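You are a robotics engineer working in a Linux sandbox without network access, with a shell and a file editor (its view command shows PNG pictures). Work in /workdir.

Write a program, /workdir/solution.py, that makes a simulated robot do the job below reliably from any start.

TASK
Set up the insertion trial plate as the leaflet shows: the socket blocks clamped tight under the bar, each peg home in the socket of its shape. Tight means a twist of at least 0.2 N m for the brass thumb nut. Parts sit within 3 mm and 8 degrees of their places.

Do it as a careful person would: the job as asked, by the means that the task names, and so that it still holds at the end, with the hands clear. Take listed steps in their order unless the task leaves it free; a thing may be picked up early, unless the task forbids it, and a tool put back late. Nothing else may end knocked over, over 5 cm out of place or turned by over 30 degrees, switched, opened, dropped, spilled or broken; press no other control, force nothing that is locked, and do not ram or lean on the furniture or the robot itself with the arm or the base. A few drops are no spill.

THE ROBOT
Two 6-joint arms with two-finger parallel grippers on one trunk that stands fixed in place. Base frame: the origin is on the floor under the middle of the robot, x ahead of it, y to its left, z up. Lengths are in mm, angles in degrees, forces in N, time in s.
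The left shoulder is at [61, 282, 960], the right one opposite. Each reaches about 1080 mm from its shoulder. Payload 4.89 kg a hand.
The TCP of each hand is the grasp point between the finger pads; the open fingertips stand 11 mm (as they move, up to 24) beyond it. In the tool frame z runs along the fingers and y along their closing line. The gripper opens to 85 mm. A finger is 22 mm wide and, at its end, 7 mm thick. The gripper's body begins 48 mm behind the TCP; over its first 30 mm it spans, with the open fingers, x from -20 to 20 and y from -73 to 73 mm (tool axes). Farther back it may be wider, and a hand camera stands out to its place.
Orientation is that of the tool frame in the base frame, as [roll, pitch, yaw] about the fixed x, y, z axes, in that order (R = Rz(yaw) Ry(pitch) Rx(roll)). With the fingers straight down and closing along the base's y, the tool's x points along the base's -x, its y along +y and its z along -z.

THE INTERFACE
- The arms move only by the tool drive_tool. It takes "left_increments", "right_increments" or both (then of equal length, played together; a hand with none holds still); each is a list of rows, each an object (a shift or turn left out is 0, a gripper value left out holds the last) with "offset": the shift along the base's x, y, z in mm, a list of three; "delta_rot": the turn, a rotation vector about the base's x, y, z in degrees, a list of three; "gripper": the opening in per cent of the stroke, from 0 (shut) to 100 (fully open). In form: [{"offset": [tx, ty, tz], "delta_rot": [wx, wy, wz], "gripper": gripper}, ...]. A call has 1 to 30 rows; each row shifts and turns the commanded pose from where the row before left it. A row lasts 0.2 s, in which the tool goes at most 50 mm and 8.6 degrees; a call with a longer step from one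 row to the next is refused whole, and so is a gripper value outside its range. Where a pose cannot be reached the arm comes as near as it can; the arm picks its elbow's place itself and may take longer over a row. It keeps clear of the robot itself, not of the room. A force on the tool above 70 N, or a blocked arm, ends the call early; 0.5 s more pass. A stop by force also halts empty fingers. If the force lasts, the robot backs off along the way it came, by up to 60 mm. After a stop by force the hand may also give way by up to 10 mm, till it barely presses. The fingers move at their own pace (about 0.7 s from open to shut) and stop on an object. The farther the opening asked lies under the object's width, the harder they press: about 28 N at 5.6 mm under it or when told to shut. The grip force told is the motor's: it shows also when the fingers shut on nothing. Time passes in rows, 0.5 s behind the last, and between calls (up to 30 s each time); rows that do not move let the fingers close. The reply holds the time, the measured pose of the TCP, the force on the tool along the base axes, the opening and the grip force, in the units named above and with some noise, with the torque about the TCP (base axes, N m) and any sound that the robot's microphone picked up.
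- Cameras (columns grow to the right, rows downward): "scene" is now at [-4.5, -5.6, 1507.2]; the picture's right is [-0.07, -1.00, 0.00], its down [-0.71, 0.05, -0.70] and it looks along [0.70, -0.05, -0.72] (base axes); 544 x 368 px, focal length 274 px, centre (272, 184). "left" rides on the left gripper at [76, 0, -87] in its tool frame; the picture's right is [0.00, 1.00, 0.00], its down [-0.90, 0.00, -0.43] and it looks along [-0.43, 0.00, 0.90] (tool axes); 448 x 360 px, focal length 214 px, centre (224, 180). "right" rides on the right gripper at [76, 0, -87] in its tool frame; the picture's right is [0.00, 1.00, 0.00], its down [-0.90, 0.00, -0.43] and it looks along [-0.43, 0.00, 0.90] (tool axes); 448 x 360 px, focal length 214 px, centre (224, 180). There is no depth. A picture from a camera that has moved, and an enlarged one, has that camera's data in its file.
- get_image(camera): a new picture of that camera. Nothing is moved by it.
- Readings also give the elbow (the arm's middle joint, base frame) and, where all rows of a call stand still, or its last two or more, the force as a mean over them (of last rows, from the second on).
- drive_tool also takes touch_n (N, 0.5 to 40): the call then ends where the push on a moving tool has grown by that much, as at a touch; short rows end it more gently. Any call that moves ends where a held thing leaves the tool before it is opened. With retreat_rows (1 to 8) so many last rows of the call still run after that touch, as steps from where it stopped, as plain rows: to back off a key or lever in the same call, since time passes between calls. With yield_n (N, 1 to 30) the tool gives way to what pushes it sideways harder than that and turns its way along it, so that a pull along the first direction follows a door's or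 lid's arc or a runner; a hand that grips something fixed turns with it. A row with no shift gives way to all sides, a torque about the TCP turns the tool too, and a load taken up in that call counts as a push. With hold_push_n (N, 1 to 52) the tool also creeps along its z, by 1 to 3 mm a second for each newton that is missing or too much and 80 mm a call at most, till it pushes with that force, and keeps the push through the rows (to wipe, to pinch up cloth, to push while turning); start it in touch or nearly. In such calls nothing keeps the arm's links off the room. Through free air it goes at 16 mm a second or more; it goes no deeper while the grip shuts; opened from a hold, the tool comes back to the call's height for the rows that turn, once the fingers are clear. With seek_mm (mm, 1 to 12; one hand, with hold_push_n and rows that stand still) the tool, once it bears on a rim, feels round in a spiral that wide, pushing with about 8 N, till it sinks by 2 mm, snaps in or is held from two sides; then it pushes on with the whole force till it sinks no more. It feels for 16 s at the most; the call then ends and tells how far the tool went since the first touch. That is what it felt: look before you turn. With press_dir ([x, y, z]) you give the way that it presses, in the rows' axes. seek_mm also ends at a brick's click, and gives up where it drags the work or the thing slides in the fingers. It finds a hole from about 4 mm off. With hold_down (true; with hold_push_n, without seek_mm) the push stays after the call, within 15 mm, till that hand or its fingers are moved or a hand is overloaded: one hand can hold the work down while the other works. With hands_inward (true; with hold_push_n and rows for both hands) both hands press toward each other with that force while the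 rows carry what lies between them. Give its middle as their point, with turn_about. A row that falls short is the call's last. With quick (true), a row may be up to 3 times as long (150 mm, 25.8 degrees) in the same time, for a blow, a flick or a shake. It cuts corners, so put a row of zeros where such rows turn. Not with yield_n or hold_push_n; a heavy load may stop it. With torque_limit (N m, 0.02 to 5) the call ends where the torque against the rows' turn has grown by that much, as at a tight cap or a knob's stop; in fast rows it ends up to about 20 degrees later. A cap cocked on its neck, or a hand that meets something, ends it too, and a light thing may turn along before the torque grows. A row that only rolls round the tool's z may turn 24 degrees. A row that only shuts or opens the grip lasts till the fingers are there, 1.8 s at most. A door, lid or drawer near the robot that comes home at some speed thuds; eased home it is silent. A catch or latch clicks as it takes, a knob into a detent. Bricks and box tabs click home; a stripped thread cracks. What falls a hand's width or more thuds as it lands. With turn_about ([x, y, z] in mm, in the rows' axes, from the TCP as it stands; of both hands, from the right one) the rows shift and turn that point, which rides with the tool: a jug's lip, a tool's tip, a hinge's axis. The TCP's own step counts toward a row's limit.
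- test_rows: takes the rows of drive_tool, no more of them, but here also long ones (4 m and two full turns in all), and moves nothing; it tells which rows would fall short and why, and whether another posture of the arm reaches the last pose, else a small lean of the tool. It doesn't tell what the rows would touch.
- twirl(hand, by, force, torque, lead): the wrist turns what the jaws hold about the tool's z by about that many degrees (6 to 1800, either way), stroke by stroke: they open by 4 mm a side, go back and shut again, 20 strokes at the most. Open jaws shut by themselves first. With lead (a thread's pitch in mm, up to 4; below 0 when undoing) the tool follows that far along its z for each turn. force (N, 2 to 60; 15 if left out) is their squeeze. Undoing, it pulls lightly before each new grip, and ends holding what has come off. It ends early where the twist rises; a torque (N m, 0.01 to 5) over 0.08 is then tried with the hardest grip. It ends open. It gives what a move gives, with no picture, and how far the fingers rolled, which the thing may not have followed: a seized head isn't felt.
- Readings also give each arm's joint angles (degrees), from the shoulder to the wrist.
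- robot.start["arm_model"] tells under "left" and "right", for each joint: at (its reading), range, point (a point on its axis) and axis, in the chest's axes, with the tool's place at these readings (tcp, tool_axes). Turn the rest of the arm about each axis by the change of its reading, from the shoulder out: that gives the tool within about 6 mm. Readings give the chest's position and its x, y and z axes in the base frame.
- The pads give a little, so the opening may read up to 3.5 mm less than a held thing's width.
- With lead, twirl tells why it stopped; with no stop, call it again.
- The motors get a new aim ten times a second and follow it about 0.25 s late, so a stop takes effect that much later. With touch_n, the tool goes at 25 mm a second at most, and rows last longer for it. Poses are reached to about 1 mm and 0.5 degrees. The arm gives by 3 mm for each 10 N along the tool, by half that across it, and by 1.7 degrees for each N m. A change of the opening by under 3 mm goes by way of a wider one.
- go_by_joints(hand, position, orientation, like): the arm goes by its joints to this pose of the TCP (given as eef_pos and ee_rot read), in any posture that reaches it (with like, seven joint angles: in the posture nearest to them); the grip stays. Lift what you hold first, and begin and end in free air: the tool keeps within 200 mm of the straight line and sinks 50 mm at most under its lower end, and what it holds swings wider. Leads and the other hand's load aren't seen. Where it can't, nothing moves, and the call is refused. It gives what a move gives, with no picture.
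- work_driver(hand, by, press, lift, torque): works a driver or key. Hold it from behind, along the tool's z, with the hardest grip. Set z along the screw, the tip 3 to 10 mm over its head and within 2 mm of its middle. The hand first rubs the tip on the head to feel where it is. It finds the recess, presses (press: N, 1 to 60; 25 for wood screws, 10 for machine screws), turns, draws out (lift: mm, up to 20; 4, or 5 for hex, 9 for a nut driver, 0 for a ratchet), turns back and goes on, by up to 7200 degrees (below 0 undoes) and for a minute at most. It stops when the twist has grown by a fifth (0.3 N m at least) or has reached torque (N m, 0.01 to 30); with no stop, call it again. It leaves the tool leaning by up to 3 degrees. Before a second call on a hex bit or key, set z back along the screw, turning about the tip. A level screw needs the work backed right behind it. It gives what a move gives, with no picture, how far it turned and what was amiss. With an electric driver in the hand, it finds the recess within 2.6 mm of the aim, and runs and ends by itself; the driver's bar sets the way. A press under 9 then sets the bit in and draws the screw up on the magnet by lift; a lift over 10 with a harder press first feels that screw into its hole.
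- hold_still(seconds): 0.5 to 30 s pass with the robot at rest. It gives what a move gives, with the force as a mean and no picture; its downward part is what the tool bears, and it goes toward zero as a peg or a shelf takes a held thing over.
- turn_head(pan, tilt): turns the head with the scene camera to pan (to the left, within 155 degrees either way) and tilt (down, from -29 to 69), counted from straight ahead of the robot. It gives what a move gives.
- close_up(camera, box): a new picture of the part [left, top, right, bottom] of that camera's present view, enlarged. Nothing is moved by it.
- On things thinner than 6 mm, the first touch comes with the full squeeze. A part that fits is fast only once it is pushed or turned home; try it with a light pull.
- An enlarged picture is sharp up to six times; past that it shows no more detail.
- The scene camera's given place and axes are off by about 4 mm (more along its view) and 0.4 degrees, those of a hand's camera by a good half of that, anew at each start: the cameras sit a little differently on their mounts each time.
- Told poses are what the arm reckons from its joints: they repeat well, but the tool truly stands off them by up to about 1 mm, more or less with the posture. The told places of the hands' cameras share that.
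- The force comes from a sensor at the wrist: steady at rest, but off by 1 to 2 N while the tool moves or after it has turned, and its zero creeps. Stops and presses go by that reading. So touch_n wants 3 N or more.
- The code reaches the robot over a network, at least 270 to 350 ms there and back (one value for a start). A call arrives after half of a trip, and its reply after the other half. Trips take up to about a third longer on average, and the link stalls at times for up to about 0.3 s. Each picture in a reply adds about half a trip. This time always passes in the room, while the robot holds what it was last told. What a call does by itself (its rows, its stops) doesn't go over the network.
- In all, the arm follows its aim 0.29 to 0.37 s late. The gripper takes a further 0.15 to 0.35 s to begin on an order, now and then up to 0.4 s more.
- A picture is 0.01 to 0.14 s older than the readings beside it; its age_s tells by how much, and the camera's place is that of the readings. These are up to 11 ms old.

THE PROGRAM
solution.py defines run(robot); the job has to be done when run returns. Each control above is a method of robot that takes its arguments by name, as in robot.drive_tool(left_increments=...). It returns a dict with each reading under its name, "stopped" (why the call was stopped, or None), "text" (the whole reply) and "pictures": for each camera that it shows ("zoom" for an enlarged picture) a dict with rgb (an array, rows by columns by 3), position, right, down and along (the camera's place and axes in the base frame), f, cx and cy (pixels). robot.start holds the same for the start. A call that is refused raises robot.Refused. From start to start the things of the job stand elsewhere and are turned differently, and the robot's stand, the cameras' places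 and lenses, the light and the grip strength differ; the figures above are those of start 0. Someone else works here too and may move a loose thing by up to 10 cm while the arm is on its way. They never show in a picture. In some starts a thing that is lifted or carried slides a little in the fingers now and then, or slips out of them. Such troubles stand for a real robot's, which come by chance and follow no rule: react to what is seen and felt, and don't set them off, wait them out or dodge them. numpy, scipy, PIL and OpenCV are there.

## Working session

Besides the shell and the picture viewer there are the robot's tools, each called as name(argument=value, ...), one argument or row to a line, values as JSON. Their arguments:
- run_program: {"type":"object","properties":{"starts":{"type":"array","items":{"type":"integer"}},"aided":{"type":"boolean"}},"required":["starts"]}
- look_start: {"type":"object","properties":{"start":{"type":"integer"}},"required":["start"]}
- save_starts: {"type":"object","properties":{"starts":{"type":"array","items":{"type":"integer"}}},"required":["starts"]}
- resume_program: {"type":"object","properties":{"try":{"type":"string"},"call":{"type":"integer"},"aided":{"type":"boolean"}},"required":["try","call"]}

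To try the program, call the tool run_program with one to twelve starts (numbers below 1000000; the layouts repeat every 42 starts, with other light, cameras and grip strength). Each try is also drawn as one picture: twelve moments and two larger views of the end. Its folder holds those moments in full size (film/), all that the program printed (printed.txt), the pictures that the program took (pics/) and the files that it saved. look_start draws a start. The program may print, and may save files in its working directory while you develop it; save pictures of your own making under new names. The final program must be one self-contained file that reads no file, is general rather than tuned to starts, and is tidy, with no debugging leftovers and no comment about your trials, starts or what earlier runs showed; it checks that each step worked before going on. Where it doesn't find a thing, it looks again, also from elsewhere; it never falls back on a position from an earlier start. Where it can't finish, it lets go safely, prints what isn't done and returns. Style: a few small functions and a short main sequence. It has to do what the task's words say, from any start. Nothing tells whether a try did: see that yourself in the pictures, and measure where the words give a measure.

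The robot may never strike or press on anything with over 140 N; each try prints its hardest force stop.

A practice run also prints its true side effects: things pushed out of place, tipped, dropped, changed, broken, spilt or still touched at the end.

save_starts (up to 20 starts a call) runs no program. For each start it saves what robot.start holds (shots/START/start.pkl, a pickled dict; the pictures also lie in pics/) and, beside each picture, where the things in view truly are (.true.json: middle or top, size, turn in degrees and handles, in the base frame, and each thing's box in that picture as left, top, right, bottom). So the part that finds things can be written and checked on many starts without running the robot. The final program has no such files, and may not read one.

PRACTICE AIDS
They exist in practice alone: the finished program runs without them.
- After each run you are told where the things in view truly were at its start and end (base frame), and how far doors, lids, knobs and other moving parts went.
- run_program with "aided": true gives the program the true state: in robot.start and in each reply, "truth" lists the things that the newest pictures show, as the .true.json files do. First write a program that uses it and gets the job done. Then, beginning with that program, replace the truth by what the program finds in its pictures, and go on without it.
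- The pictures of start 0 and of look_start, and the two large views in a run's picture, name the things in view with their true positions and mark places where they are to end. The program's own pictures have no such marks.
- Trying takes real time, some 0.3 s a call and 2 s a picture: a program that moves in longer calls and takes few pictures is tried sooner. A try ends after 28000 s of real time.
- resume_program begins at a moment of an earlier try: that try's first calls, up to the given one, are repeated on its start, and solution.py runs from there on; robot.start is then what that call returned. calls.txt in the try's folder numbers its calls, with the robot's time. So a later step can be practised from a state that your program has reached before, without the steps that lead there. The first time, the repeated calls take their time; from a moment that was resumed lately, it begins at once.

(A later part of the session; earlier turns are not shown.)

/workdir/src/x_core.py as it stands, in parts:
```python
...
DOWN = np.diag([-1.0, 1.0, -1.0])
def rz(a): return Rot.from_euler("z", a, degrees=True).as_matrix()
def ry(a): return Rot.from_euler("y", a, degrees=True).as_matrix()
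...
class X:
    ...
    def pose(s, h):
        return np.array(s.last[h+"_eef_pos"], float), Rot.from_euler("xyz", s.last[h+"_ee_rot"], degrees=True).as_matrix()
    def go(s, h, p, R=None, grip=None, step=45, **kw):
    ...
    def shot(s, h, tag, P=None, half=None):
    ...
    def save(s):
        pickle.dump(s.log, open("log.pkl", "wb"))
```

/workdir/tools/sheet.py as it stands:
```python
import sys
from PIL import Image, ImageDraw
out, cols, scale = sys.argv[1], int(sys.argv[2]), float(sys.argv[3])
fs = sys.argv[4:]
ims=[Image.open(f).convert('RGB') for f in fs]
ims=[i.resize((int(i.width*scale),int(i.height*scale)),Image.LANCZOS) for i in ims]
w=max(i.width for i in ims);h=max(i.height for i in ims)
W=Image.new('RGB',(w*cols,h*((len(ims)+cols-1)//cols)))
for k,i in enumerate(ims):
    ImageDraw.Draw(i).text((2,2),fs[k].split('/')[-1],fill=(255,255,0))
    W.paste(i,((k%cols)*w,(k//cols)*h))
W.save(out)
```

run_program(
  starts=[0],
  aided=true,
)

```text
start 0: the program ran to its end; ended at 37 s after 32 calls; force stops 0; side effects: none; picture: runs/005_start0/film.png
truly, at the start (base frame, mm): red socket block middle [674.0, 239.0, 757.0], turned -26.0 degrees; arch peg middle [662.0, -461.0, 770.0], turned 11.0 degrees; green socket block middle [878.0, 154.0, 757.0], turned 123.0 degrees; yellow socket block middle [927.0, -23.0, 757.0], turned -87.0 degrees; keystone peg middle [805.0, -365.0, 770.0], turned 82.0 degrees; purple socket block middle [940.0, 255.0, 757.0], turned -153.0 degrees; diamond peg middle [804.0, -299.0, 770.0], turned 139.0 degrees; clamp bar middle [700.0, -123.0, 760.0], turned 81.0 degrees; brass thumb nut middle [593.0, -186.0, 747.0], turned -102.0 degrees; brass thumb nut middle [654.0, -332.0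, 747.0], turned 22.0 degrees
truly, at the end (base frame, mm): red socket block middle [674.0, 239.0, 757.0], turned -26.0 degrees; green socket block middle [878.0, 154.0, 757.0], turned 123.0 degrees; oval peg middle [885.0, -524.0, 774.0], turned -38.0 degrees; yellow socket block middle [927.0, -23.0, 757.0], turned -87.0 degrees; keystone peg middle [805.0, -365.0, 770.0], turned 82.0 degrees; purple socket block middle [940.0, 255.0, 757.0], turned -153.0 degrees; diamond peg middle [804.0, -299.0, 770.0], turned 139.0 degrees; clamp bar middle [700.0, -123.0, 760.0], turned 81.0 degrees; brass thumb nut middle [593.0, -186.0, 747.0], turned -102.0 degrees; brass thumb nut middle [654.0, -332.0, 747.0], turned 22.0 degrees; leaflet middle [1093.0, -28.0, 873.0], turned -94.0 degrees; peg holder middle [883.0, -449.0, 749.0], turned -88.0 degrees
go left [ 450  500 1000] err [-0.6 -0.4  0.3] [-0.2 -0.1 -0. ] F [0.9, 0.0, 0.1] T [0.0, 0.13, 0.0] op 85.1 0.0 None t 2.1
go right [ 738. -461.  850.] err [-0.1 -0.2  0.4] [ 0.1  0.1 -0.1] F [0.4, -0.1, -0.1] T [0.02, 0.07, 0.0] op 85.1 0.0 None t 4.8
go right [ 662. -461.  850.] err [0.  0.4 0.4] [-0.  -0.2 -0.1] F [0.7, -0.4, 0.0] T [0.08, 0.11, 0.01] op 85.1 0.0 None t 7.1
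go right [ 881. -365.  850.] err [0.  0.  0.1] [-0.1  0.2  0.3] F [-0.1, -0.4, 0.4] T [0.04, 0.0, 0.0] op 85.1 0.1 None t 9.9
go right [ 805. -365.  850.] err [ 0.3 -0.2  0. ] [-0.1 -0.4 -0.1] F [0.8, 0.1, 0.1] T [0.0, 0.17, 0.01] op 85.1 0.0 None t 12.2
go right [ 880. -299.  850.] err [ 0.3  0.5 -1.2] [ 0.2  0.2 -0.1] F [0.2, -0.6, 0.1] T [0.11, 0.04, 0.01] op 85.1 0.1 None t 14.3
go right [ 804. -299.  850.] err [-0.7 -0.5 -0.2] [ 0.1 -0.  -0.1] F [0.2, 0.1, -0.5] T [0.0, 0.07, 0.01] op 85.1 0.0 None t 16.6
go right [ 730. -332.  850.] err [ 0.3 -0.2  1. ] [-0.3 -0.1  0.4] F [0.3, 0.1, 0.6] T [-0.01, 0.07, -0.03] op 85.1 0.0 None t 18.6
go right [ 654. -332.  850.] err [ 0.1  0.  -0.5] [ 0.2 -0.  -0.2] F [0.6, -0.7, 0.0] T [0.11, 0.12, 0.01] op 85.1 0.1 None t 20.9
go right [ 961. -524.  850.] err [-0.3  0.8  1.8] [ 0.1  0.2 -0.1] F [-0.2, 0.1, -0.1] T [0.0, 0.0, 0.0] op 85.1 0.2 None t 24.1
go right [ 885. -524.  850.] err [ 1.5  0.5 -1.1] [-0.4  0.1 -0.1] F [0.3, -0.6, -0.2] T [0.1, 0.06, 0.01] op 85.1 0.0 None t 27.3
go right [ 850 -120  860] err [-0.3  0.7 -0.5] [ 0.  -0.1  0.3] F [0.3, -0.4, 0.0] T [0.07, 0.05, 0.01] op 85.1 0.0 None t 30.9
go right [ 850 -120  950] err [ 0.   0.  -0.1] [ 0.1 -0.1 -0.2] F [0.1, -0.3, -0.1] T [0.05, 0.04, 0.0] op 85.1 0.0 None t 33.8
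go right [ 850 -120  950] err [0.1 0.2 0.8] [ 0.1 -0.1  0.1] F [0.1, -0.1, -0.6] T [0.01, 0.04, 0.02] op 0.0 22.4 None t 36.2
```

```bash
cd /workdir; ls runs/005_start0 runs/005_start0/pics | grep -v json | tr '\n' ' '; python3 tools/sheet.py pics/a.png 3 1 $(ls runs/005_start0/pics/*.png | grep -v 000_ | head -15)
```

```text
runs/005_start0: calls.txt film film.png log.pkl pics printed.txt solution.py  runs/005_start0/pics: 000_left.png 000_right.png 000_scene.png 003_right.png 005_zoom.png 007_zoom.png 009_right.png 011_zoom.png 013_zoom.png 015_right.png 016_zoom.png 019_zoom.png 021_right.png 022_zoom.png 024_zoom.png 027_right.png 028_zoom.png 030_zoom.png 033_right.png 035_right.png 038_right.png 
```

View /workdir/pics/a.png

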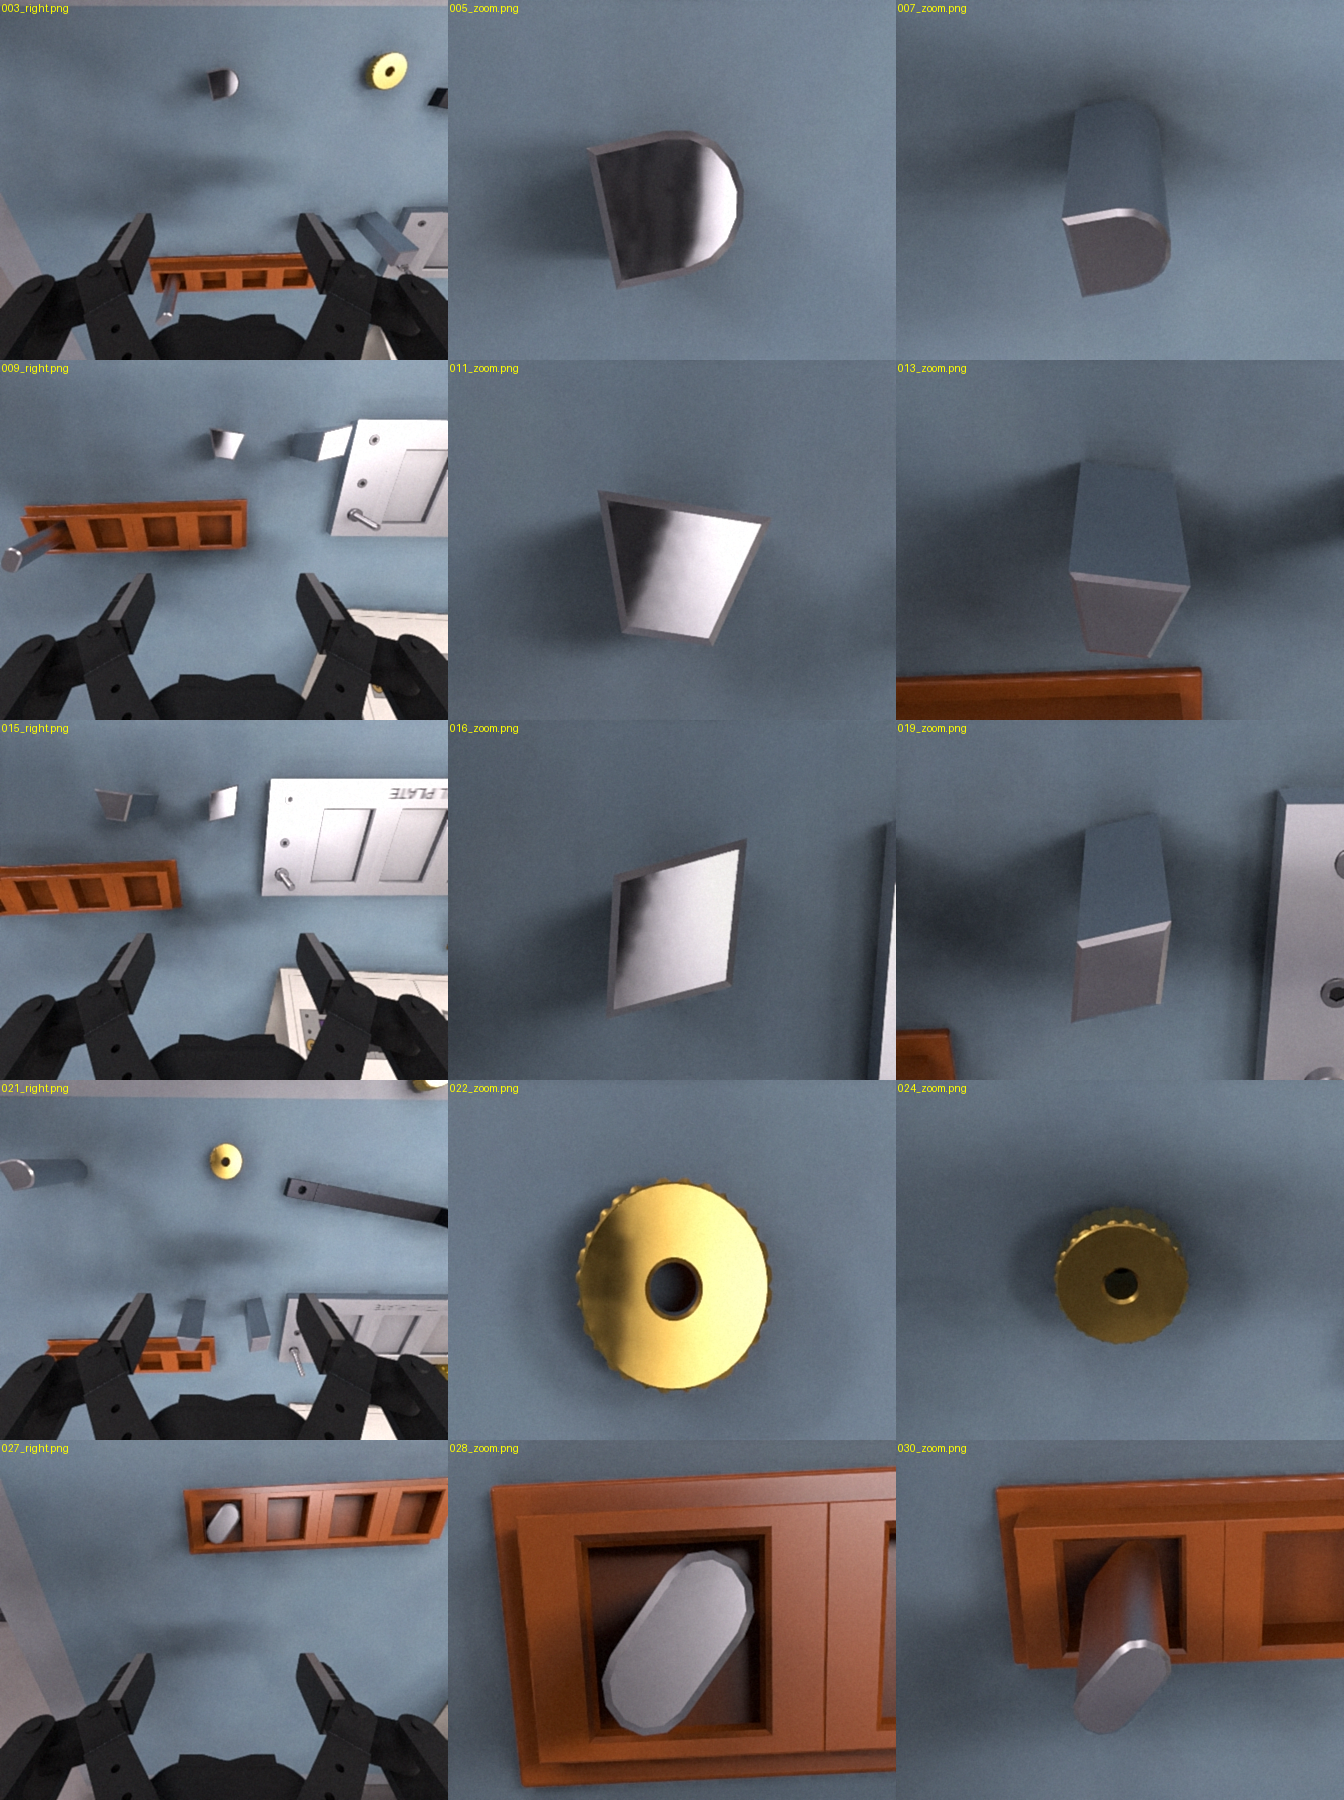

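```bash
cd /workdir; python3 tools/sheet.py pics/a.png 3 1.2 runs/005_start0/pics/03[358]_right.png; python3 -c "
import pickle,numpy as np
np.set_printoptions(precision=4,suppress=True)
L=pickle.load(open('runs/005_start0/log.pkl','rb'))
for l in L[:9]:
    p,R=l['pose'];c=l['pic']
    print(l['tag'],R.T@(c['position']-p),R.T@c['right'],R.T@c['along'],c['f'],c['cx'],c['cy'],c['age_s'])
"
```

```text
arch peg full [ 76.3527   0.7184 -86.7657] [0.0003 1.     0.0015] [-0.4315 -0.0012  0.9022] 214.5 224.0 180.0 0.038
arch peg top [ 76.3528   0.8184 -86.7656] [0.0003 1.     0.0019] [-0.4321 -0.0016  0.9018] 1016.0 224.0 663.2 0.02
arch peg obl [ 75.5966   0.3675 -87.2644] [-0.0005  1.      0.0003] [-0.4282 -0.0004  0.9037] 887.6 226.1 198.6 0.049
keystone peg full [ 76.3011   0.2471 -86.4347] [0.0015 1.     0.0004] [-0.4296  0.0003  0.903 ] 214.5 224.0 180.0 0.049
keystone peg top [ 76.302    0.1469 -86.5346] [0.0012 1.     0.0003] [-0.4299  0.0002  0.9028] 1016.0 219.3 663.2 0.041
keystone peg obl [ 76.2973   0.3144 -86.7354] [-0.      1.     -0.0005] [-0.4262  0.0005  0.9046] 887.6 224.0 198.6 0.043
diamond peg full [ 76.3047   0.0719 -87.2345] [0.0001 1.     0.0014] [-0.4305 -0.0013  0.9026] 214.5 224.0 180.0 0.038
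diamond peg top [ 76.3043   0.0715 -87.1345] [0.0002 1.     0.0017] [-0.4305 -0.0015  0.9026] 1002.8 231.0 659.2 0.031
diamond peg obl [ 75.8001   0.1208 -87.6999] [ 0.0002  1.     -0.0001] [-0.4278  0.0003  0.9039] 897.9 221.9 192.6 0.023
```

View /workdir/pics/a.png

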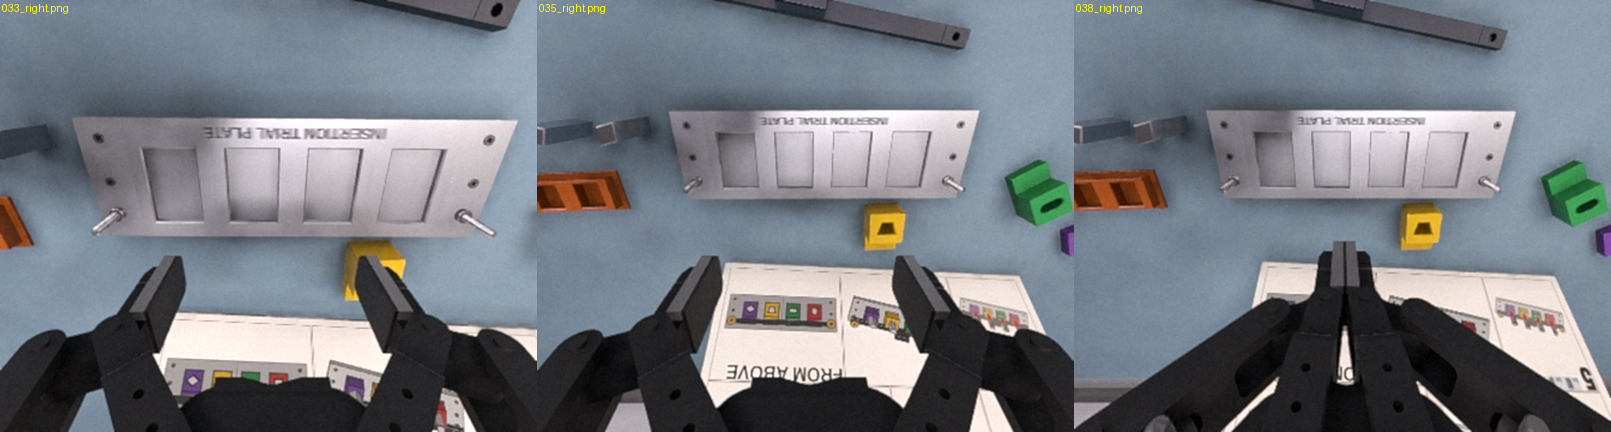

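```bash
cd /workdir; cat > src/x2.py <<'EOF'
def run(robot):
    x = X(robot)
    T = {}
    for t in robot.start["truth"]: T[t["name"]] = t
    x.go("left", [450,500,1000])
    h = "right"
    def show(tag, r):
        x.last = r; print(tag, r["t"], r[h+"_eef_pos"], r[h+"_ee_rot"], r[h+"_force"])
    x.go(h, [840,-230,850], DOWN)
    for i in range(4): show("hold", robot.hold_still(seconds=0.5))
    for i in range(2): show("zero", robot.drive_tool(right_increments=[{}]))
    for i in range(4): show("+.3x", robot.drive_tool(right_increments=[{"offset":[.3,0,0]}]))
    for i in range(4): show("-.3x", robot.drive_tool(right_increments=[{"offset":[-.3,0,0]}]))
    for i in range(3): show("+1y", robot.drive_tool(right_increments=[{"offset":[0,1,0]},{},{}]))
    for i in range(3): show("-3z", robot.drive_tool(right_increments=[{"offset":[0,0,-3]},{},{}]))
    for i in range(2): show("hold", robot.hold_still(seconds=0.5))
    def view(h, p, R, shots):
        x.go(h, p, R); x.last = robot.hold_still(seconds=0.5)
        for tag, P, half in shots: x.shot(h, tag, P, half)
    st = np.array([858,-268,765.])
    view(h, [920,-255,830], DOWN, [("stud top", st, 30), ("end", [835,-240,752], 60), ("pocket", [835,-220,752], 40)])
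    view(h, [830,-255,830], DOWN, [("stud obl", st, 30), ("end", [835,-240,752], 60), ("pocket", [835,-220,752], 40)])
    view(h, [835,-300,830], rz(90)@DOWN, [("stud side", st, 30), ("end", [835,-240,752], 60), ("pocket", [835,-220,752], 40)])
    view(h, [850,-120,860], DOWN, [("pl1", [835,-200,752], 65), ("pl2", [835,-40,752], 65), ("pl3", [835,-120,752], 65)])
    view(h, [740,-265,850], DOWN, [("bar end", [677,-268,752], 30)])
    view(h, [700,-123,850], DOWN, [("bar handle", [700,-123,760], 45)])
    view(h, [530,-186,790], ry(-45)@DOWN, [("nut side", [593,-186,747], 22)])
    x.go(h, [500,-400,950], DOWN)
    h = "left"
    for name in ["red","green","purple"]:
        c = np.array(T[name+" socket block"]["centre"])
        view(h, [min(c[0]+76,930), c[1], 850], DOWN, [(name, c, 42)])
    view(h, [674, 239, 850], DOWN, [("red obl", T["red socket block"]["centre"], 45)])
    x.save()
EOF
cat src/x_core.py src/x2.py > solution.py
```

```text
(no output)
```

run_program(
  starts=[0],
  aided=true,
)

```text
start 0: the program ran to its end; ended at 89 s after 66 calls; force stops 0; side effects: none; picture: runs/006_start0/film.png
truly, at the start (base frame, mm): red socket block middle [674.0, 239.0, 757.0], turned -26.0 degrees; arch peg middle [662.0, -461.0, 770.0], turned 11.0 degrees; green socket block middle [878.0, 154.0, 757.0], turned 123.0 degrees; yellow socket block middle [927.0, -23.0, 757.0], turned -87.0 degrees; keystone peg middle [805.0, -365.0, 770.0], turned 82.0 degrees; purple socket block middle [940.0, 255.0, 757.0], turned -153.0 degrees; diamond peg middle [804.0, -299.0, 770.0], turned 139.0 degrees; clamp bar middle [700.0, -123.0, 760.0], turned 81.0 degrees; brass thumb nut middle [593.0, -186.0, 747.0], turned -102.0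 degrees; brass thumb nut middle [654.0, -332.0, 747.0], turned 22.0 degrees
truly, at the end (base frame, mm): red socket block middle [674.0, 239.0, 757.0], turned -26.0 degrees; arch peg middle [662.0, -461.0, 770.0], turned 11.0 degrees; green socket block middle [878.0, 154.0, 757.0], turned 123.0 degrees; oval peg middle [885.0, -524.0, 774.0], turned -38.0 degrees; yellow socket block middle [927.0, -23.0, 757.0], turned -87.0 degrees; keystone peg middle [805.0, -365.0, 770.0], turned 82.0 degrees; purple socket block middle [940.0, 255.0, 757.0], turned -153.0 degrees; diamond peg middle [804.0, -299.0, 770.0], turned 139.0 degrees; clamp bar middle [700.0, -123.0, 760.0], turned 81.0 degrees; brass thumb nut middle [593.0, -186.0, 747.0], turned -102.0 degrees; brass thumb nut middle [654.0, -332.0, 747.0], turned 22.0 degrees; peg holder middle [883.0, -449.0, 749.0], turned -88.0 degrees
840.6, -230.1, 850.5] [-180.0, 0.1, 179.9] [0.3, -0.3, 0.5]
+.3x 17.2 [840.6, -230.1, 850.4] [-180.0, 0.1, 179.9] [0.0, -0.4, 0.4]
-.3x 18.4 [840.6, -230.1, 850.5] [-180.0, 0.1, 179.9] [-0.1, 0.1, 0.4]
-.3x 19.6 [840.6, -230.1, 850.5] [-180.0, 0.1, 179.9] [-0.2, 0.0, 0.6]
-.3x 20.7 [840.6, -230.1, 850.5] [-180.0, 0.1, 179.9] [-0.2, -0.2, 0.3]
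-.3x 21.9 [839.6, -229.8, 850.4] [-180.0, 0.1, 179.9] [0.5, -0.4, 0.4]
+1y 23.5 [839.8, -229.2, 850.4] [-180.0, 0.1, 179.9] [0.1, 0.0, 0.2]
+1y 25.1 [839.9, -228.1, 850.5] [-180.0, 0.1, 179.9] [0.3, -0.4, 0.3]
+1y 26.7 [839.8, -227.3, 850.4] [-180.0, 0.1, 179.9] [0.0, -0.4, -0.2]
-3z 28.3 [839.9, -227.5, 847.2] [-180.0, 0.1, 179.9] [0.3, 0.1, 0.1]
-3z 30.0 [839.7, -227.3, 844.3] [-180.0, 0.1, 179.9] [0.2, -0.1, 0.6]
-3z 31.6 [839.7, -227.3, 841.3] [-180.0, 0.1, 179.9] [0.3, -0.7, 0.1]
hold 32.9 [839.7, -227.3, 841.3] [-180.0, 0.1, 179.9] [0.1, -0.4, 0.0]
hold 34.2 [839.7, -227.3, 841.3] [-180.0, 0.1, 179.9] [-0.3, -0.4, 0.3]
go right [ 920 -255  830] err [-0.2 -0.2  0.4] [ 0.   0.1 -0.1] F [0.2, 0.0, 0.0] T [-0.01, 0.03, 0.02] op 85.1 0.1 None t 35.6
go right [ 830 -255  830] err [0.7 0.7 0.7] [-0.   0.1  0.4] F [0.1, 0.0, -0.3] T [-0.01, 0.04, 0.01] op 85.1 0.1 None t 40.5
go right [ 835 -300  830] err [ 0.1 -0.4 -1.1] [ 0.   0.2 -0.3] F [0.4, -2.2, -3.7] T [0.26, 0.12, -0.05] op 85.1 0.1 None t 47.6
go right [ 850 -120  860] err [-0.6 -0.5  0.4] [-0.4  0.1  0.3] F [-0.1, -0.1, -0.2] T [0.01, 0.0, -0.01] op 85.1 0.1 None t 53.6
go right [ 740 -265  850] err [-0.6 -0.1 -0.3] [ 0.2 -0.1 -0.1] F [-0.1, -0.5, -0.2] T [0.06, 0.05, -0.01] op 85.1 0.0 None t 58.3
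go right [ 700 -123  850] err [-0.4  0.2 -0.4] [-0.   0.  -0.1] F [0.0, -0.4, 0.2] T [0.08, 0.03, -0.01] op 85.1 0.0 None t 61.9
go right [ 530 -186  790] err [ 0.1 -0.1  0.4] [0.07 0.3  0.17] F [3.2, -0.3, 2.5] T [0.1, 0.57, 0.07] op 85.1 0.0 None t 66.0
go right [ 500 -400  950] err [-0.7 -0.2  0.4] [ 0.  -0.7 -0. ] F [-0.4, 0.2, -0.2] T [-0.03, -0.04, 0.02] op 85.1 0.1 None t 70.1
go left [750. 239. 850.] err [0.2 1.6 0.7] [ 0. -0. -0.] F [0.7, 0.5, 0.0] T [-0.08, 0.08, 0.0] op 85.1 0.2 None t 74.0
go left [930. 154. 850.] err [-0.9 -0.3  0.1] [ 0.1  0.1 -0. ] F [0.8, 0.3, 0.1] T [-0.06, 0.11, -0.01] op 85.1 0.1 None t 77.7
go left [930. 255. 850.] err [-0.6 -1.1 -0.4] [ 0. -0. -0.] F [0.3, 0.7, -0.1] T [-0.11, 0.03, 0.01] op 85.1 0.1 None t 81.9
go left [674 239 850] err [0.1 0.9 0.1] [ 0. -0. -0.] F [0.6, 0.8, 1.0] T [-0.12, 0.07, 0.0] op 85.1 0.1 None t 86.7
```

```bash
cd /workdir; head -14 runs/006_start0/printed.txt; python3 tools/sheet.py pics/a.png 4 0.9 $(ls runs/006_start0/pics/*_zoom.png)
```

```text
go left [ 450  500 1000] err [-0.6 -0.4  0.3] [-0.2 -0.1 -0. ] F [0.9, 0.0, 0.1] T [0.0, 0.13, 0.0] op 85.1 0.0 None t 2.1
go right [ 840 -230  850] err [-0.5 -0.4  0.3] [-0.1  0.1 -0.1] F [0.4, -0.4, 0.2] T [0.06, 0.06, 0.0] op 85.1 0.0 None t 4.8
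hold 6.1 [839.8, -230.1, 850.4] [-180.0, 0.1, 179.9] [0.0, -0.1, 0.8]
hold 7.7 [839.8, -230.1, 850.4] [-180.0, 0.1, 179.9] [0.0, -0.2, 0.4]
hold 9.0 [839.8, -230.1, 850.4] [-180.0, 0.1, 179.9] [0.0, 0.0, 0.2]
hold 10.3 [839.8, -230.1, 850.4] [-180.0, 0.1, 179.9] [0.2, 0.4, 0.3]
zero 11.5 [839.8, -230.1, 850.4] [-180.0, 0.1, 179.9] [-0.2, -0.4, 0.5]
zero 12.6 [839.8, -230.1, 850.4] [-180.0, 0.1, 179.9] [0.2, -0.2, 0.1]
+.3x 13.8 [839.8, -230.1, 850.4] [-180.0, 0.1, 179.9] [-0.1, -0.1, 0.0]
+.3x 14.9 [840.6, -230.1, 850.3] [-180.0, 0.1, 179.9] [-0.6, 0.0, 0.0]
+.3x 16.1 [840.6, -230.1, 850.5] [-180.0, 0.1, 179.9] [0.3, -0.3, 0.5]
+.3x 17.2 [840.6, -230.1, 850.4] [-180.0, 0.1, 179.9] [0.0, -0.4, 0.4]
-.3x 18.4 [840.6, -230.1, 850.5] [-180.0, 0.1, 179.9] [-0.1, 0.1, 0.4]
-.3x 19.6 [840.6, -230.1, 850.5] [-180.0, 0.1, 179.9] [-0.2, 0.0, 0.6]
```

View /workdir/pics/a.png

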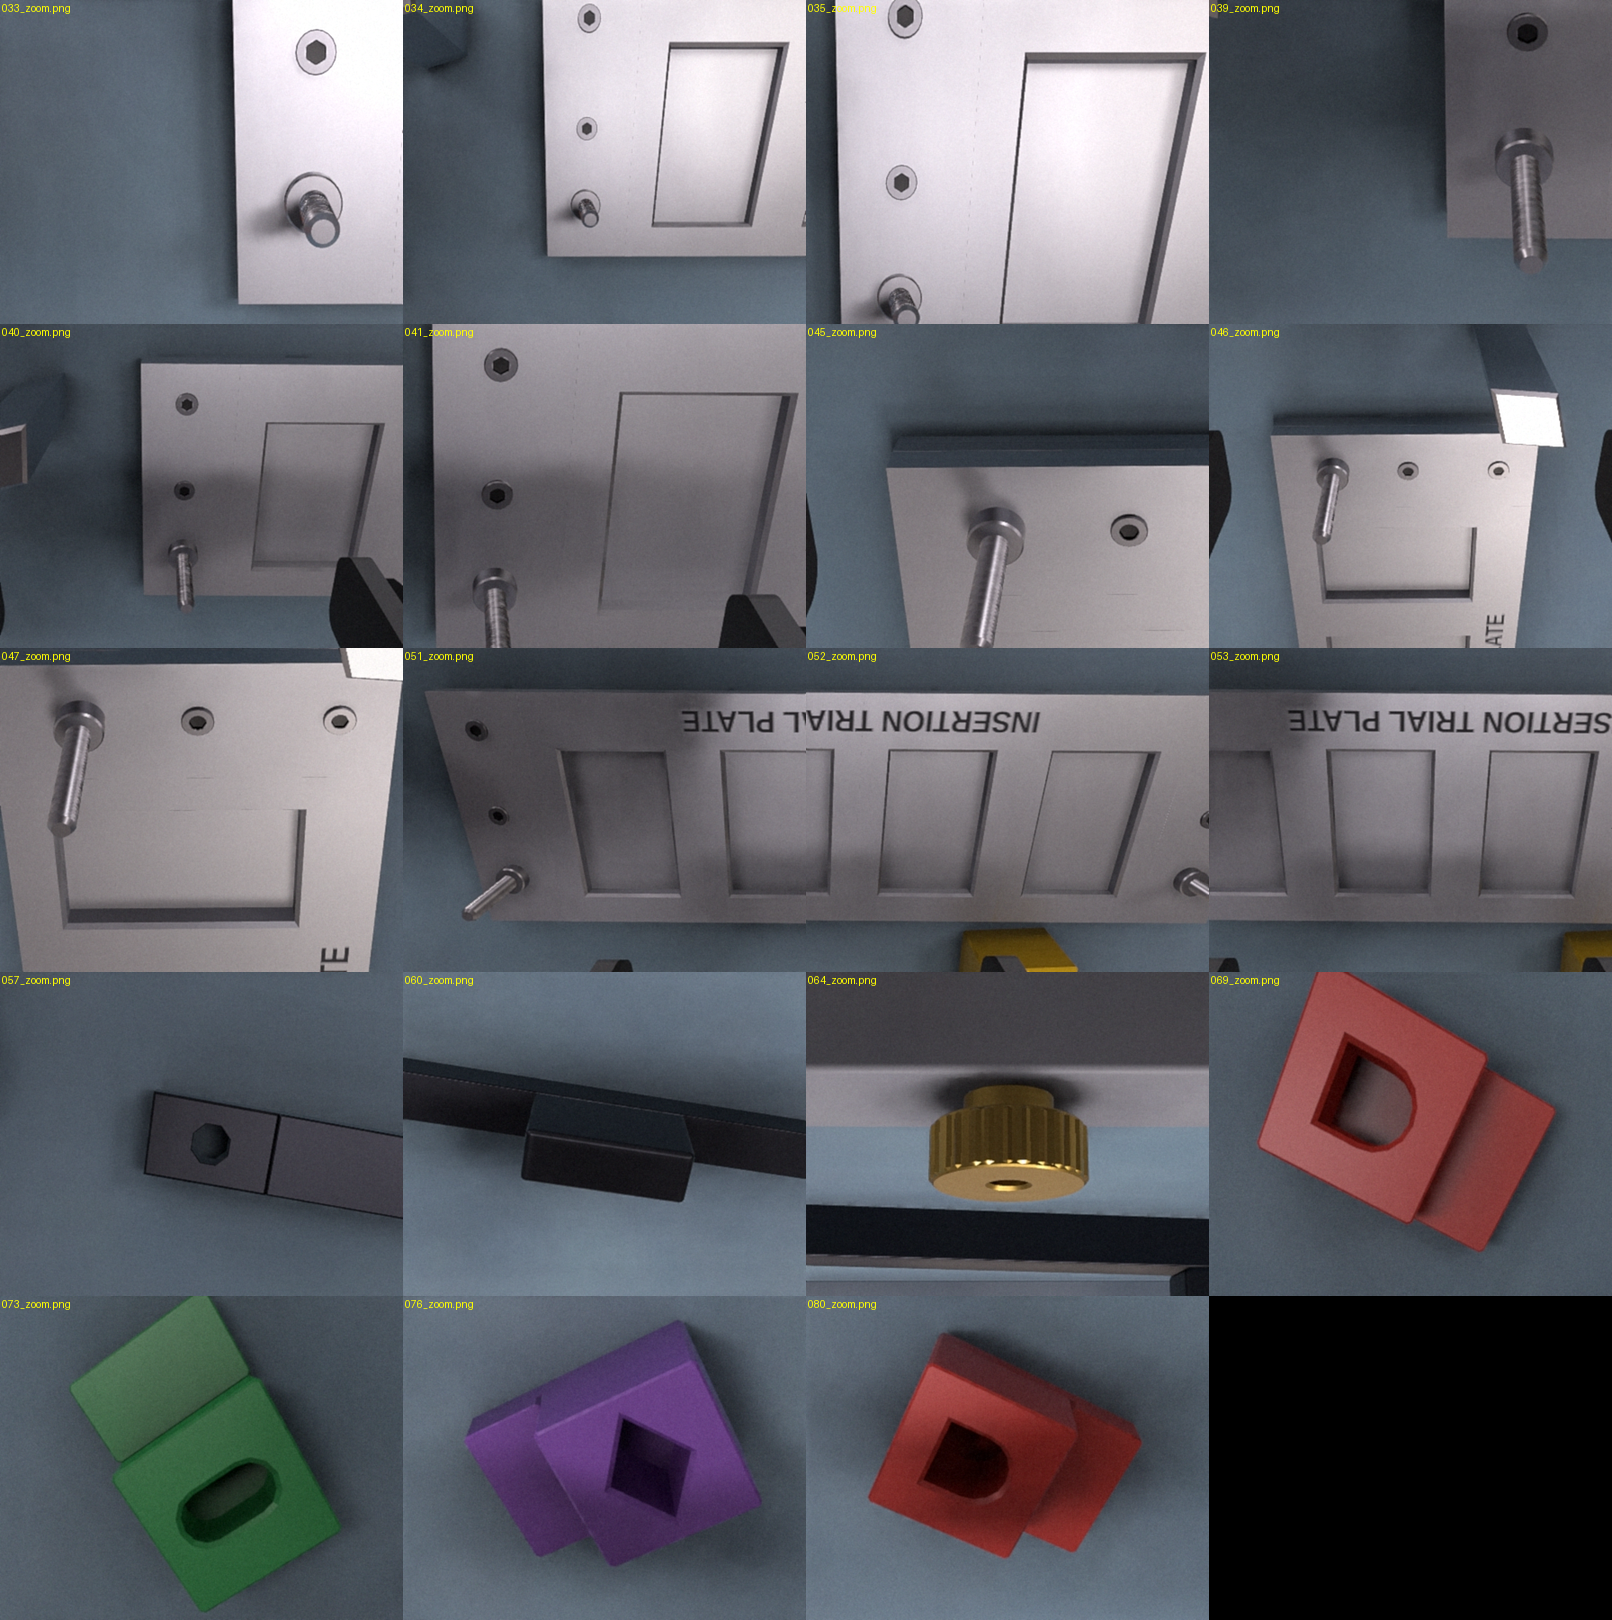

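```bash
cd /workdir
cat > tools/rect.py <<'EOF'
import numpy as np, cv2
def proj(pic,P):
    d=np.asarray(P,float)-pic['position']; z=d@pic['along']
    return np.stack([pic['cx']+pic['f']*(d@pic['right'])/z, pic['cy']+pic['f']*(d@pic['down'])/z],-1)
def rect(pic,c,z,hx,hy,s,grid=10):
    # rows: +x up; cols: +y left
    ys=c[1]+hy-np.arange(int(2*hy*s))/s; xs=c[0]+hx-np.arange(int(2*hx*s))/s
    X,Y=np.meshgrid(xs,ys,indexing='ij')
    uv=(proj(pic,np.stack([X,Y,np.full_like(X,z)],-1))-0.5).astype(np.float32)
    im=cv2.remap(np.ascontiguousarray(pic['rgb']),uv[...,0],uv[...,1],cv2.INTER_CUBIC)
    if grid:
        for x in range(int(xs[-1]//grid+1)*grid,int(xs[0]),grid):
            r=int(round((xs[0]-x)*s)); cv2.line(im,(0,r),(8,r),(255,255,0)); cv2.putText(im,str(x),(10,r+4),0,0.35,(255,255,0))
        for y in range(int(ys[-1]//grid+1)*grid,int(ys[0]),grid):
            r=int(round((ys[0]-y)*s)); cv2.line(im,(r,0),(r,8),(255,255,0)); cv2.putText(im,str(y),(r-14,20),0,0.35,(255,255,0))
    return im
EOF
python3 -c "
import sys;sys.path.insert(0,'tools')
from rect import *
import pickle
from PIL import Image
L=pickle.load(open('runs/006_start0/log.pkl','rb'))
a=rect(L[9]['pic'],[835,-120],752,60,175,4.5);b=rect(L[10]['pic'],[835,-120],752,60,175,4.5);c=rect(L[11]['pic'],[835,-120],752,60,175,4.5)
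m=np.where(a.sum(2,keepdims=True)>0,a,b)
e=[rect(L[i]['pic'],[835,-238],752,60,58,4.5) for i in (1,4,7)]
e=np.hstack(e);e=np.pad(e,((0,0),(0,m.shape[1]-e.shape[1]),(0,0)))
Image.fromarray(np.vstack([m,e])).save('pics/a.png')
"
```

```text
(no output)
```

View /workdir/pics/a.png

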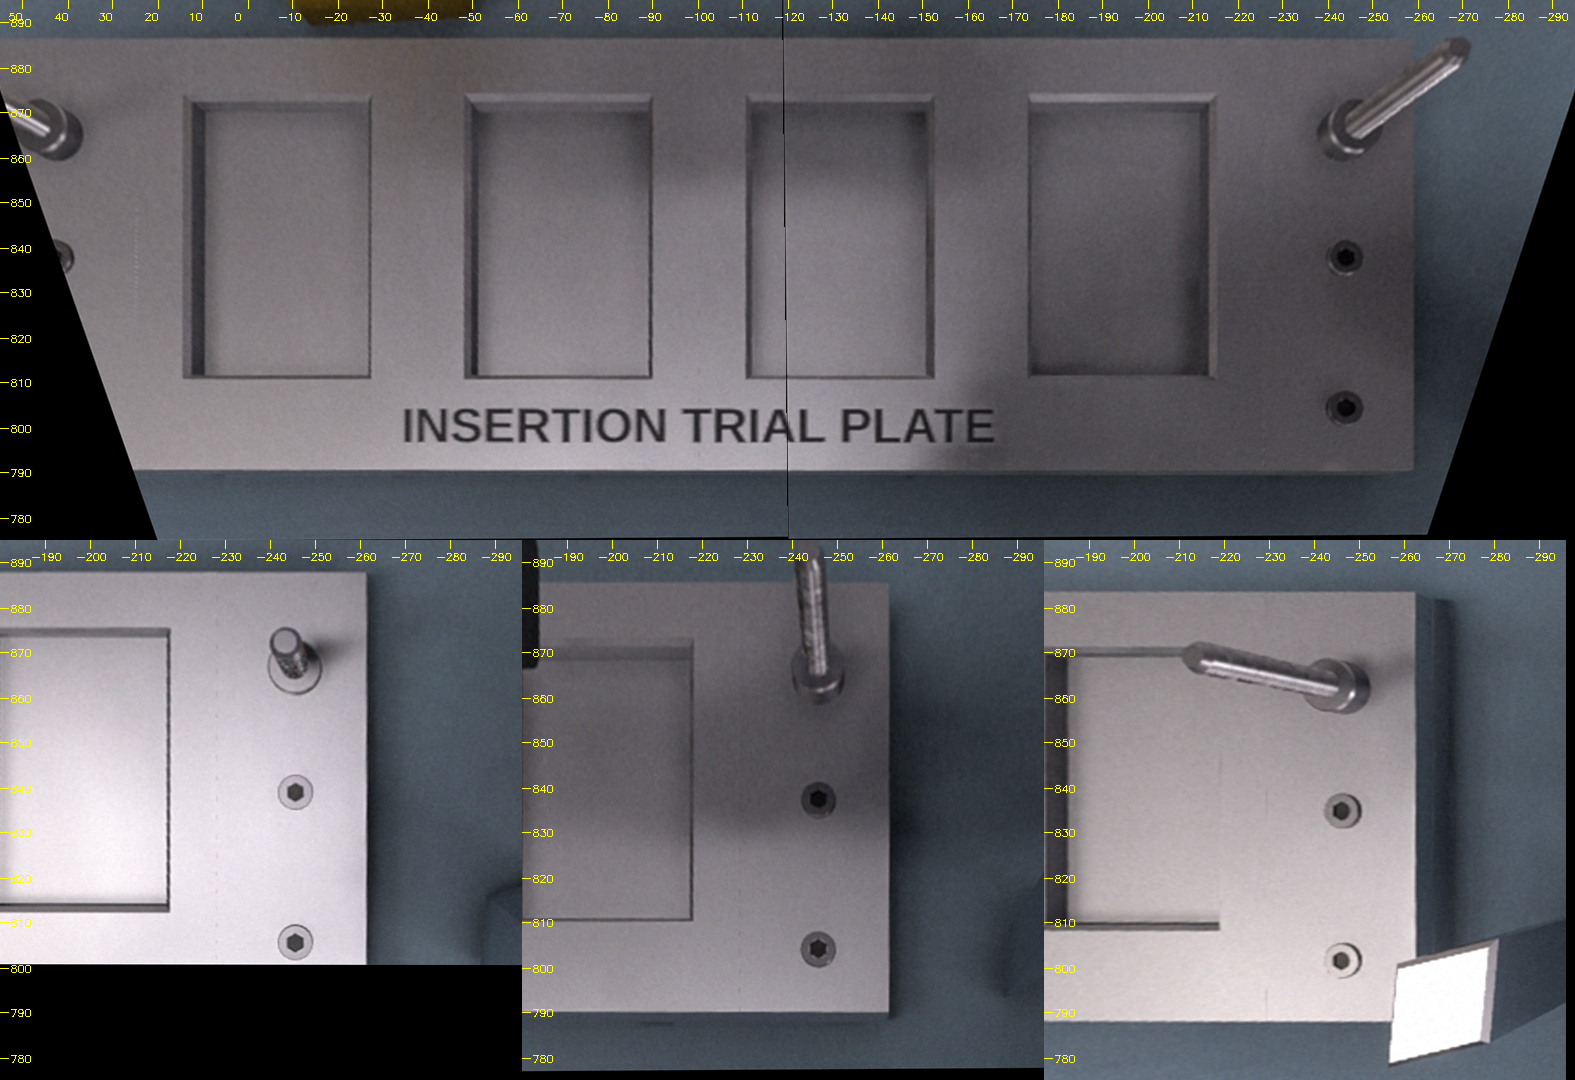

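```bash
cd /workdir; cat > src/x3.py <<'EOF'
def run(robot):
    x = X(robot)
    x.go("left", [450,500,1000])
    h = "right"
    def view(h, p, R, shots, grip=None):
        x.go(h, p, R, grip=grip); x.last = robot.hold_still(seconds=0.5)
        for tag, P, half in shots: x.shot(h, tag, P, half)
    def tp(q):
        p, R = x.pose(h); return p+R@np.array(q,float)
    for g in (85, 60, 40, 25, 0):
        view(h, [600,-560,900], DOWN, [], grip=g)
        if g in (85,):
            x.shot(h, "fingerL", tp([0,-45,0]), 22); x.shot(h, "fingerR", tp([0,45,0]), 22)
        x.shot(h, "fingers%d"%g, tp([0,0,0]), 50 if g>50 else 32)
    x.go(h, [600,-560,900], DOWN, grip=85)
    E = [838,-215,752]
    for yaw, tilt, z, d in [(0,0,830,0),(0,0,960,-20),(0,25,840,0),(0,-25,850,0),(80,0,840,0),(80,20,900,0),(-80,0,840,0),(-80,-20,900,0),(170,0,840,0)]:
        R = rz(yaw)@ry(tilt)@DOWN
        c = np.array([76,0,-87.]); a = np.array([-.35,0,.937])
        dist = (z+87-752)
        p = np.array(E)-R@(c+a*dist)
        if yaw == 170: x.go(h, x.pose(h)[0], DOWN); x.go(h, x.pose(h)[0], rz(-90)@DOWN); R = rz(-150)@DOWN; p = np.array(E)-R@(c+a*dist)
        view(h, p, R, [("cal", E, 62), ("calfull", None, None)])
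    x.save()
EOF
cat src/x_core.py src/x3.py > solution.py
```

```text
(no output)
```

run_program(
  starts=[0],
)

```text
start 0: the program ran to its end; ended at 75 s after 57 calls; force stops 0; side effects: none; picture: runs/007_start0/film.png
truly, at the start (base frame, mm): red socket block middle [674.0, 239.0, 757.0], turned -26.0 degrees; arch peg middle [662.0, -461.0, 770.0], turned 11.0 degrees; green socket block middle [878.0, 154.0, 757.0], turned 123.0 degrees; yellow socket block middle [927.0, -23.0, 757.0], turned -87.0 degrees; keystone peg middle [805.0, -365.0, 770.0], turned 82.0 degrees; purple socket block middle [940.0, 255.0, 757.0], turned -153.0 degrees; diamond peg middle [804.0, -299.0, 770.0], turned 139.0 degrees; clamp bar middle [700.0, -123.0, 760.0], turned 81.0 degrees; brass thumb nut middle [593.0, -186.0, 747.0], turned -102.0 degrees; brass thumb nut middle [654.0, -332.0, 747.0], turned 22.0 degrees
truly, at the end (base frame, mm): red socket block middle [674.0, 239.0, 757.0], turned -26.0 degrees; arch peg middle [662.0, -461.0, 770.0], turned 11.0 degrees; green socket block middle [878.0, 154.0, 757.0], turned 123.0 degrees; yellow socket block middle [927.0, -23.0, 757.0], turned -87.0 degrees; keystone peg middle [805.0, -365.0, 770.0], turned 82.0 degrees; purple socket block middle [940.0, 255.0, 757.0], turned -153.0 degrees; diamond peg middle [804.0, -299.0, 770.0], turned 139.0 degrees; clamp bar middle [700.0, -123.0, 760.0], turned 81.0 degrees; brass thumb nut middle [593.0, -186.0, 747.0], turned -102.0 degrees; brass thumb nut middle [654.0, -332.0, 747.0], turned 22.0 degrees; peg holder middle [883.0, -449.0, 749.0], turned -88.0 degrees; leaflet middle [1093.0, -28.0, 873.0], turned -94.0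 degrees
go left [ 450  500 1000] err [-0.6 -0.7  0.5] [-0.2 -0.1 -0. ] F [0.6, 0.3, 0.0] T [-0.05, 0.09, 0.0] op 85.1 0.0 None t 2.1
go right [ 600 -560  900] err [-0.6 -0.5  0.1] [ 0.1 -0.  -0.1] F [0.4, 0.0, 0.3] T [0.01, 0.08, 0.0] op 85.1 0.2 None t 4.8
go right [ 600 -560  900] err [0.2 0.6 0. ] [ 0.  -0.  -0.1] F [-0.2, 0.3, 0.2] T [-0.05, 0.0, 0.02] op 60.4 0.0 None t 9.6
go right [ 600 -560  900] err [ 0.2 -0.3 -0.1] [ 0.  -0.  -0.1] F [0.2, 0.1, -0.3] T [0.01, 0.05, 0.01] op 40.3 0.0 None t 13.2
go right [ 600 -560  900] err [ 0.2 -0.3 -0.1] [ 0.  -0.1  0.4] F [-0.2, 0.3, 0.3] T [-0.03, -0.01, 0.01] op 25.1 0.1 None t 16.8
go right [ 600 -560  900] err [ 0.4 -0.4  0.1] [-0.  -0.1 -0.1] F [0.3, -0.2, 0.1] T [0.03, 0.06, 0.01] op 0.0 20.7 None t 20.4
go right [ 600 -560  900] err [-0.1  0.6 -0.3] [ 0.   0.2 -0.1] F [0.1, -0.2, 0.2] T [0.06, 0.05, 0.0] op 84.8 0.2 None t 24.0
go right [ 856.2 -215.   819.6] err [-0.9 -1.9  0.6] [ 0.   0.2 -0.1] F [0.2, -0.1, -0.3] T [0.02, 0.07, -0.01] op 84.8 0.0 None t 27.9
go right [ 810.8 -215.   941.4] err [ 0.8  1.  -0.7] [0.  0.  0.4] F [-0.3, -0.2, 0.1] T [0.03, 0.0, 0.01] op 84.8 0.1 None t 32.5
go right [ 883.9 -215.   815.5] err [-17.7   0.2  28.2] [-0.2  -6.2  -0.13] F [-1.3, -0.5, -1.0] T [0.06, -0.08, -0.03] op 84.8 0.1 None t 36.6
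go right [ 811.7 -215.   835. ] err [-0.4 -0.3  0.7] [ 0.09 -0.   -0.06] F [1.6, 0.2, 1.1] T [0.03, 0.29, 0.02] op 84.8 0.0 None t 41.2
go right [ 840.6 -200.5  829. ] err [ 0.8 -0.1 -0.7] [-0.16  0.23  0.1 ] F [0.3, -2.6, -3.1] T [0.31, 0.12, -0.04] op 84.8 0.1 None t 46.6
go right [ 844.9 -175.9  879.3] err [-0.3 -0.5 -0.4] [ 0.2  -0.03  0.  ] F [-0.9, -2.7, -3.9] T [0.1, -0.01, -0.03] op 84.8 0.1 None t 50.4
go right [ 840.6 -229.5  829. ] err [-0.3  0.8 -0.3] [-0.04  0.2   0.3 ] F [-0.3, 2.4, 3.4] T [-0.26, -0.05, 0.06] op 84.8 0.0 None t 57.9
go right [ 829.1 -164.4  875. ] err [ 0.4 -0.3  0.8] [ 0.18 -0.45 -0.03] F [1.6, 1.7, 4.0] T [0.03, 0.26, -0.02] op 84.8 0.1 None t 61.7
go right [ 829.4 -163.9  875.8] err [-0.1  0.  -0.3] [-0.4  0.1  0. ] F [0.2, -0.1, 0.3] T [0.03, 0.07, 0.0] op 84.8 0.1 None t 67.1
go right [ 829.3 -163.9  875.5] err [ 0.1 -0.4  0.2] [-0.3 -0.2  0.2] F [0.1, 2.5, 4.1] T [-0.31, -0.01, 0.05] op 84.8 0.0 None t 70.5
go right [ 825.2 -222.4  829. ] err [ 0.6 -0.4 -0.3] [ 0.14 -0.04  0.  ] F [-0.9, 3.6, 5.1] T [-0.44, -0.15, 0.1] op 84.8 0.1 None t 73.0
```

```bash
cd /workdir; python3 tools/sheet.py pics/a.png 3 1.2 $(ls runs/007_start0/pics/*_zoom.png | head -7)
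```

```text
(no output)
```

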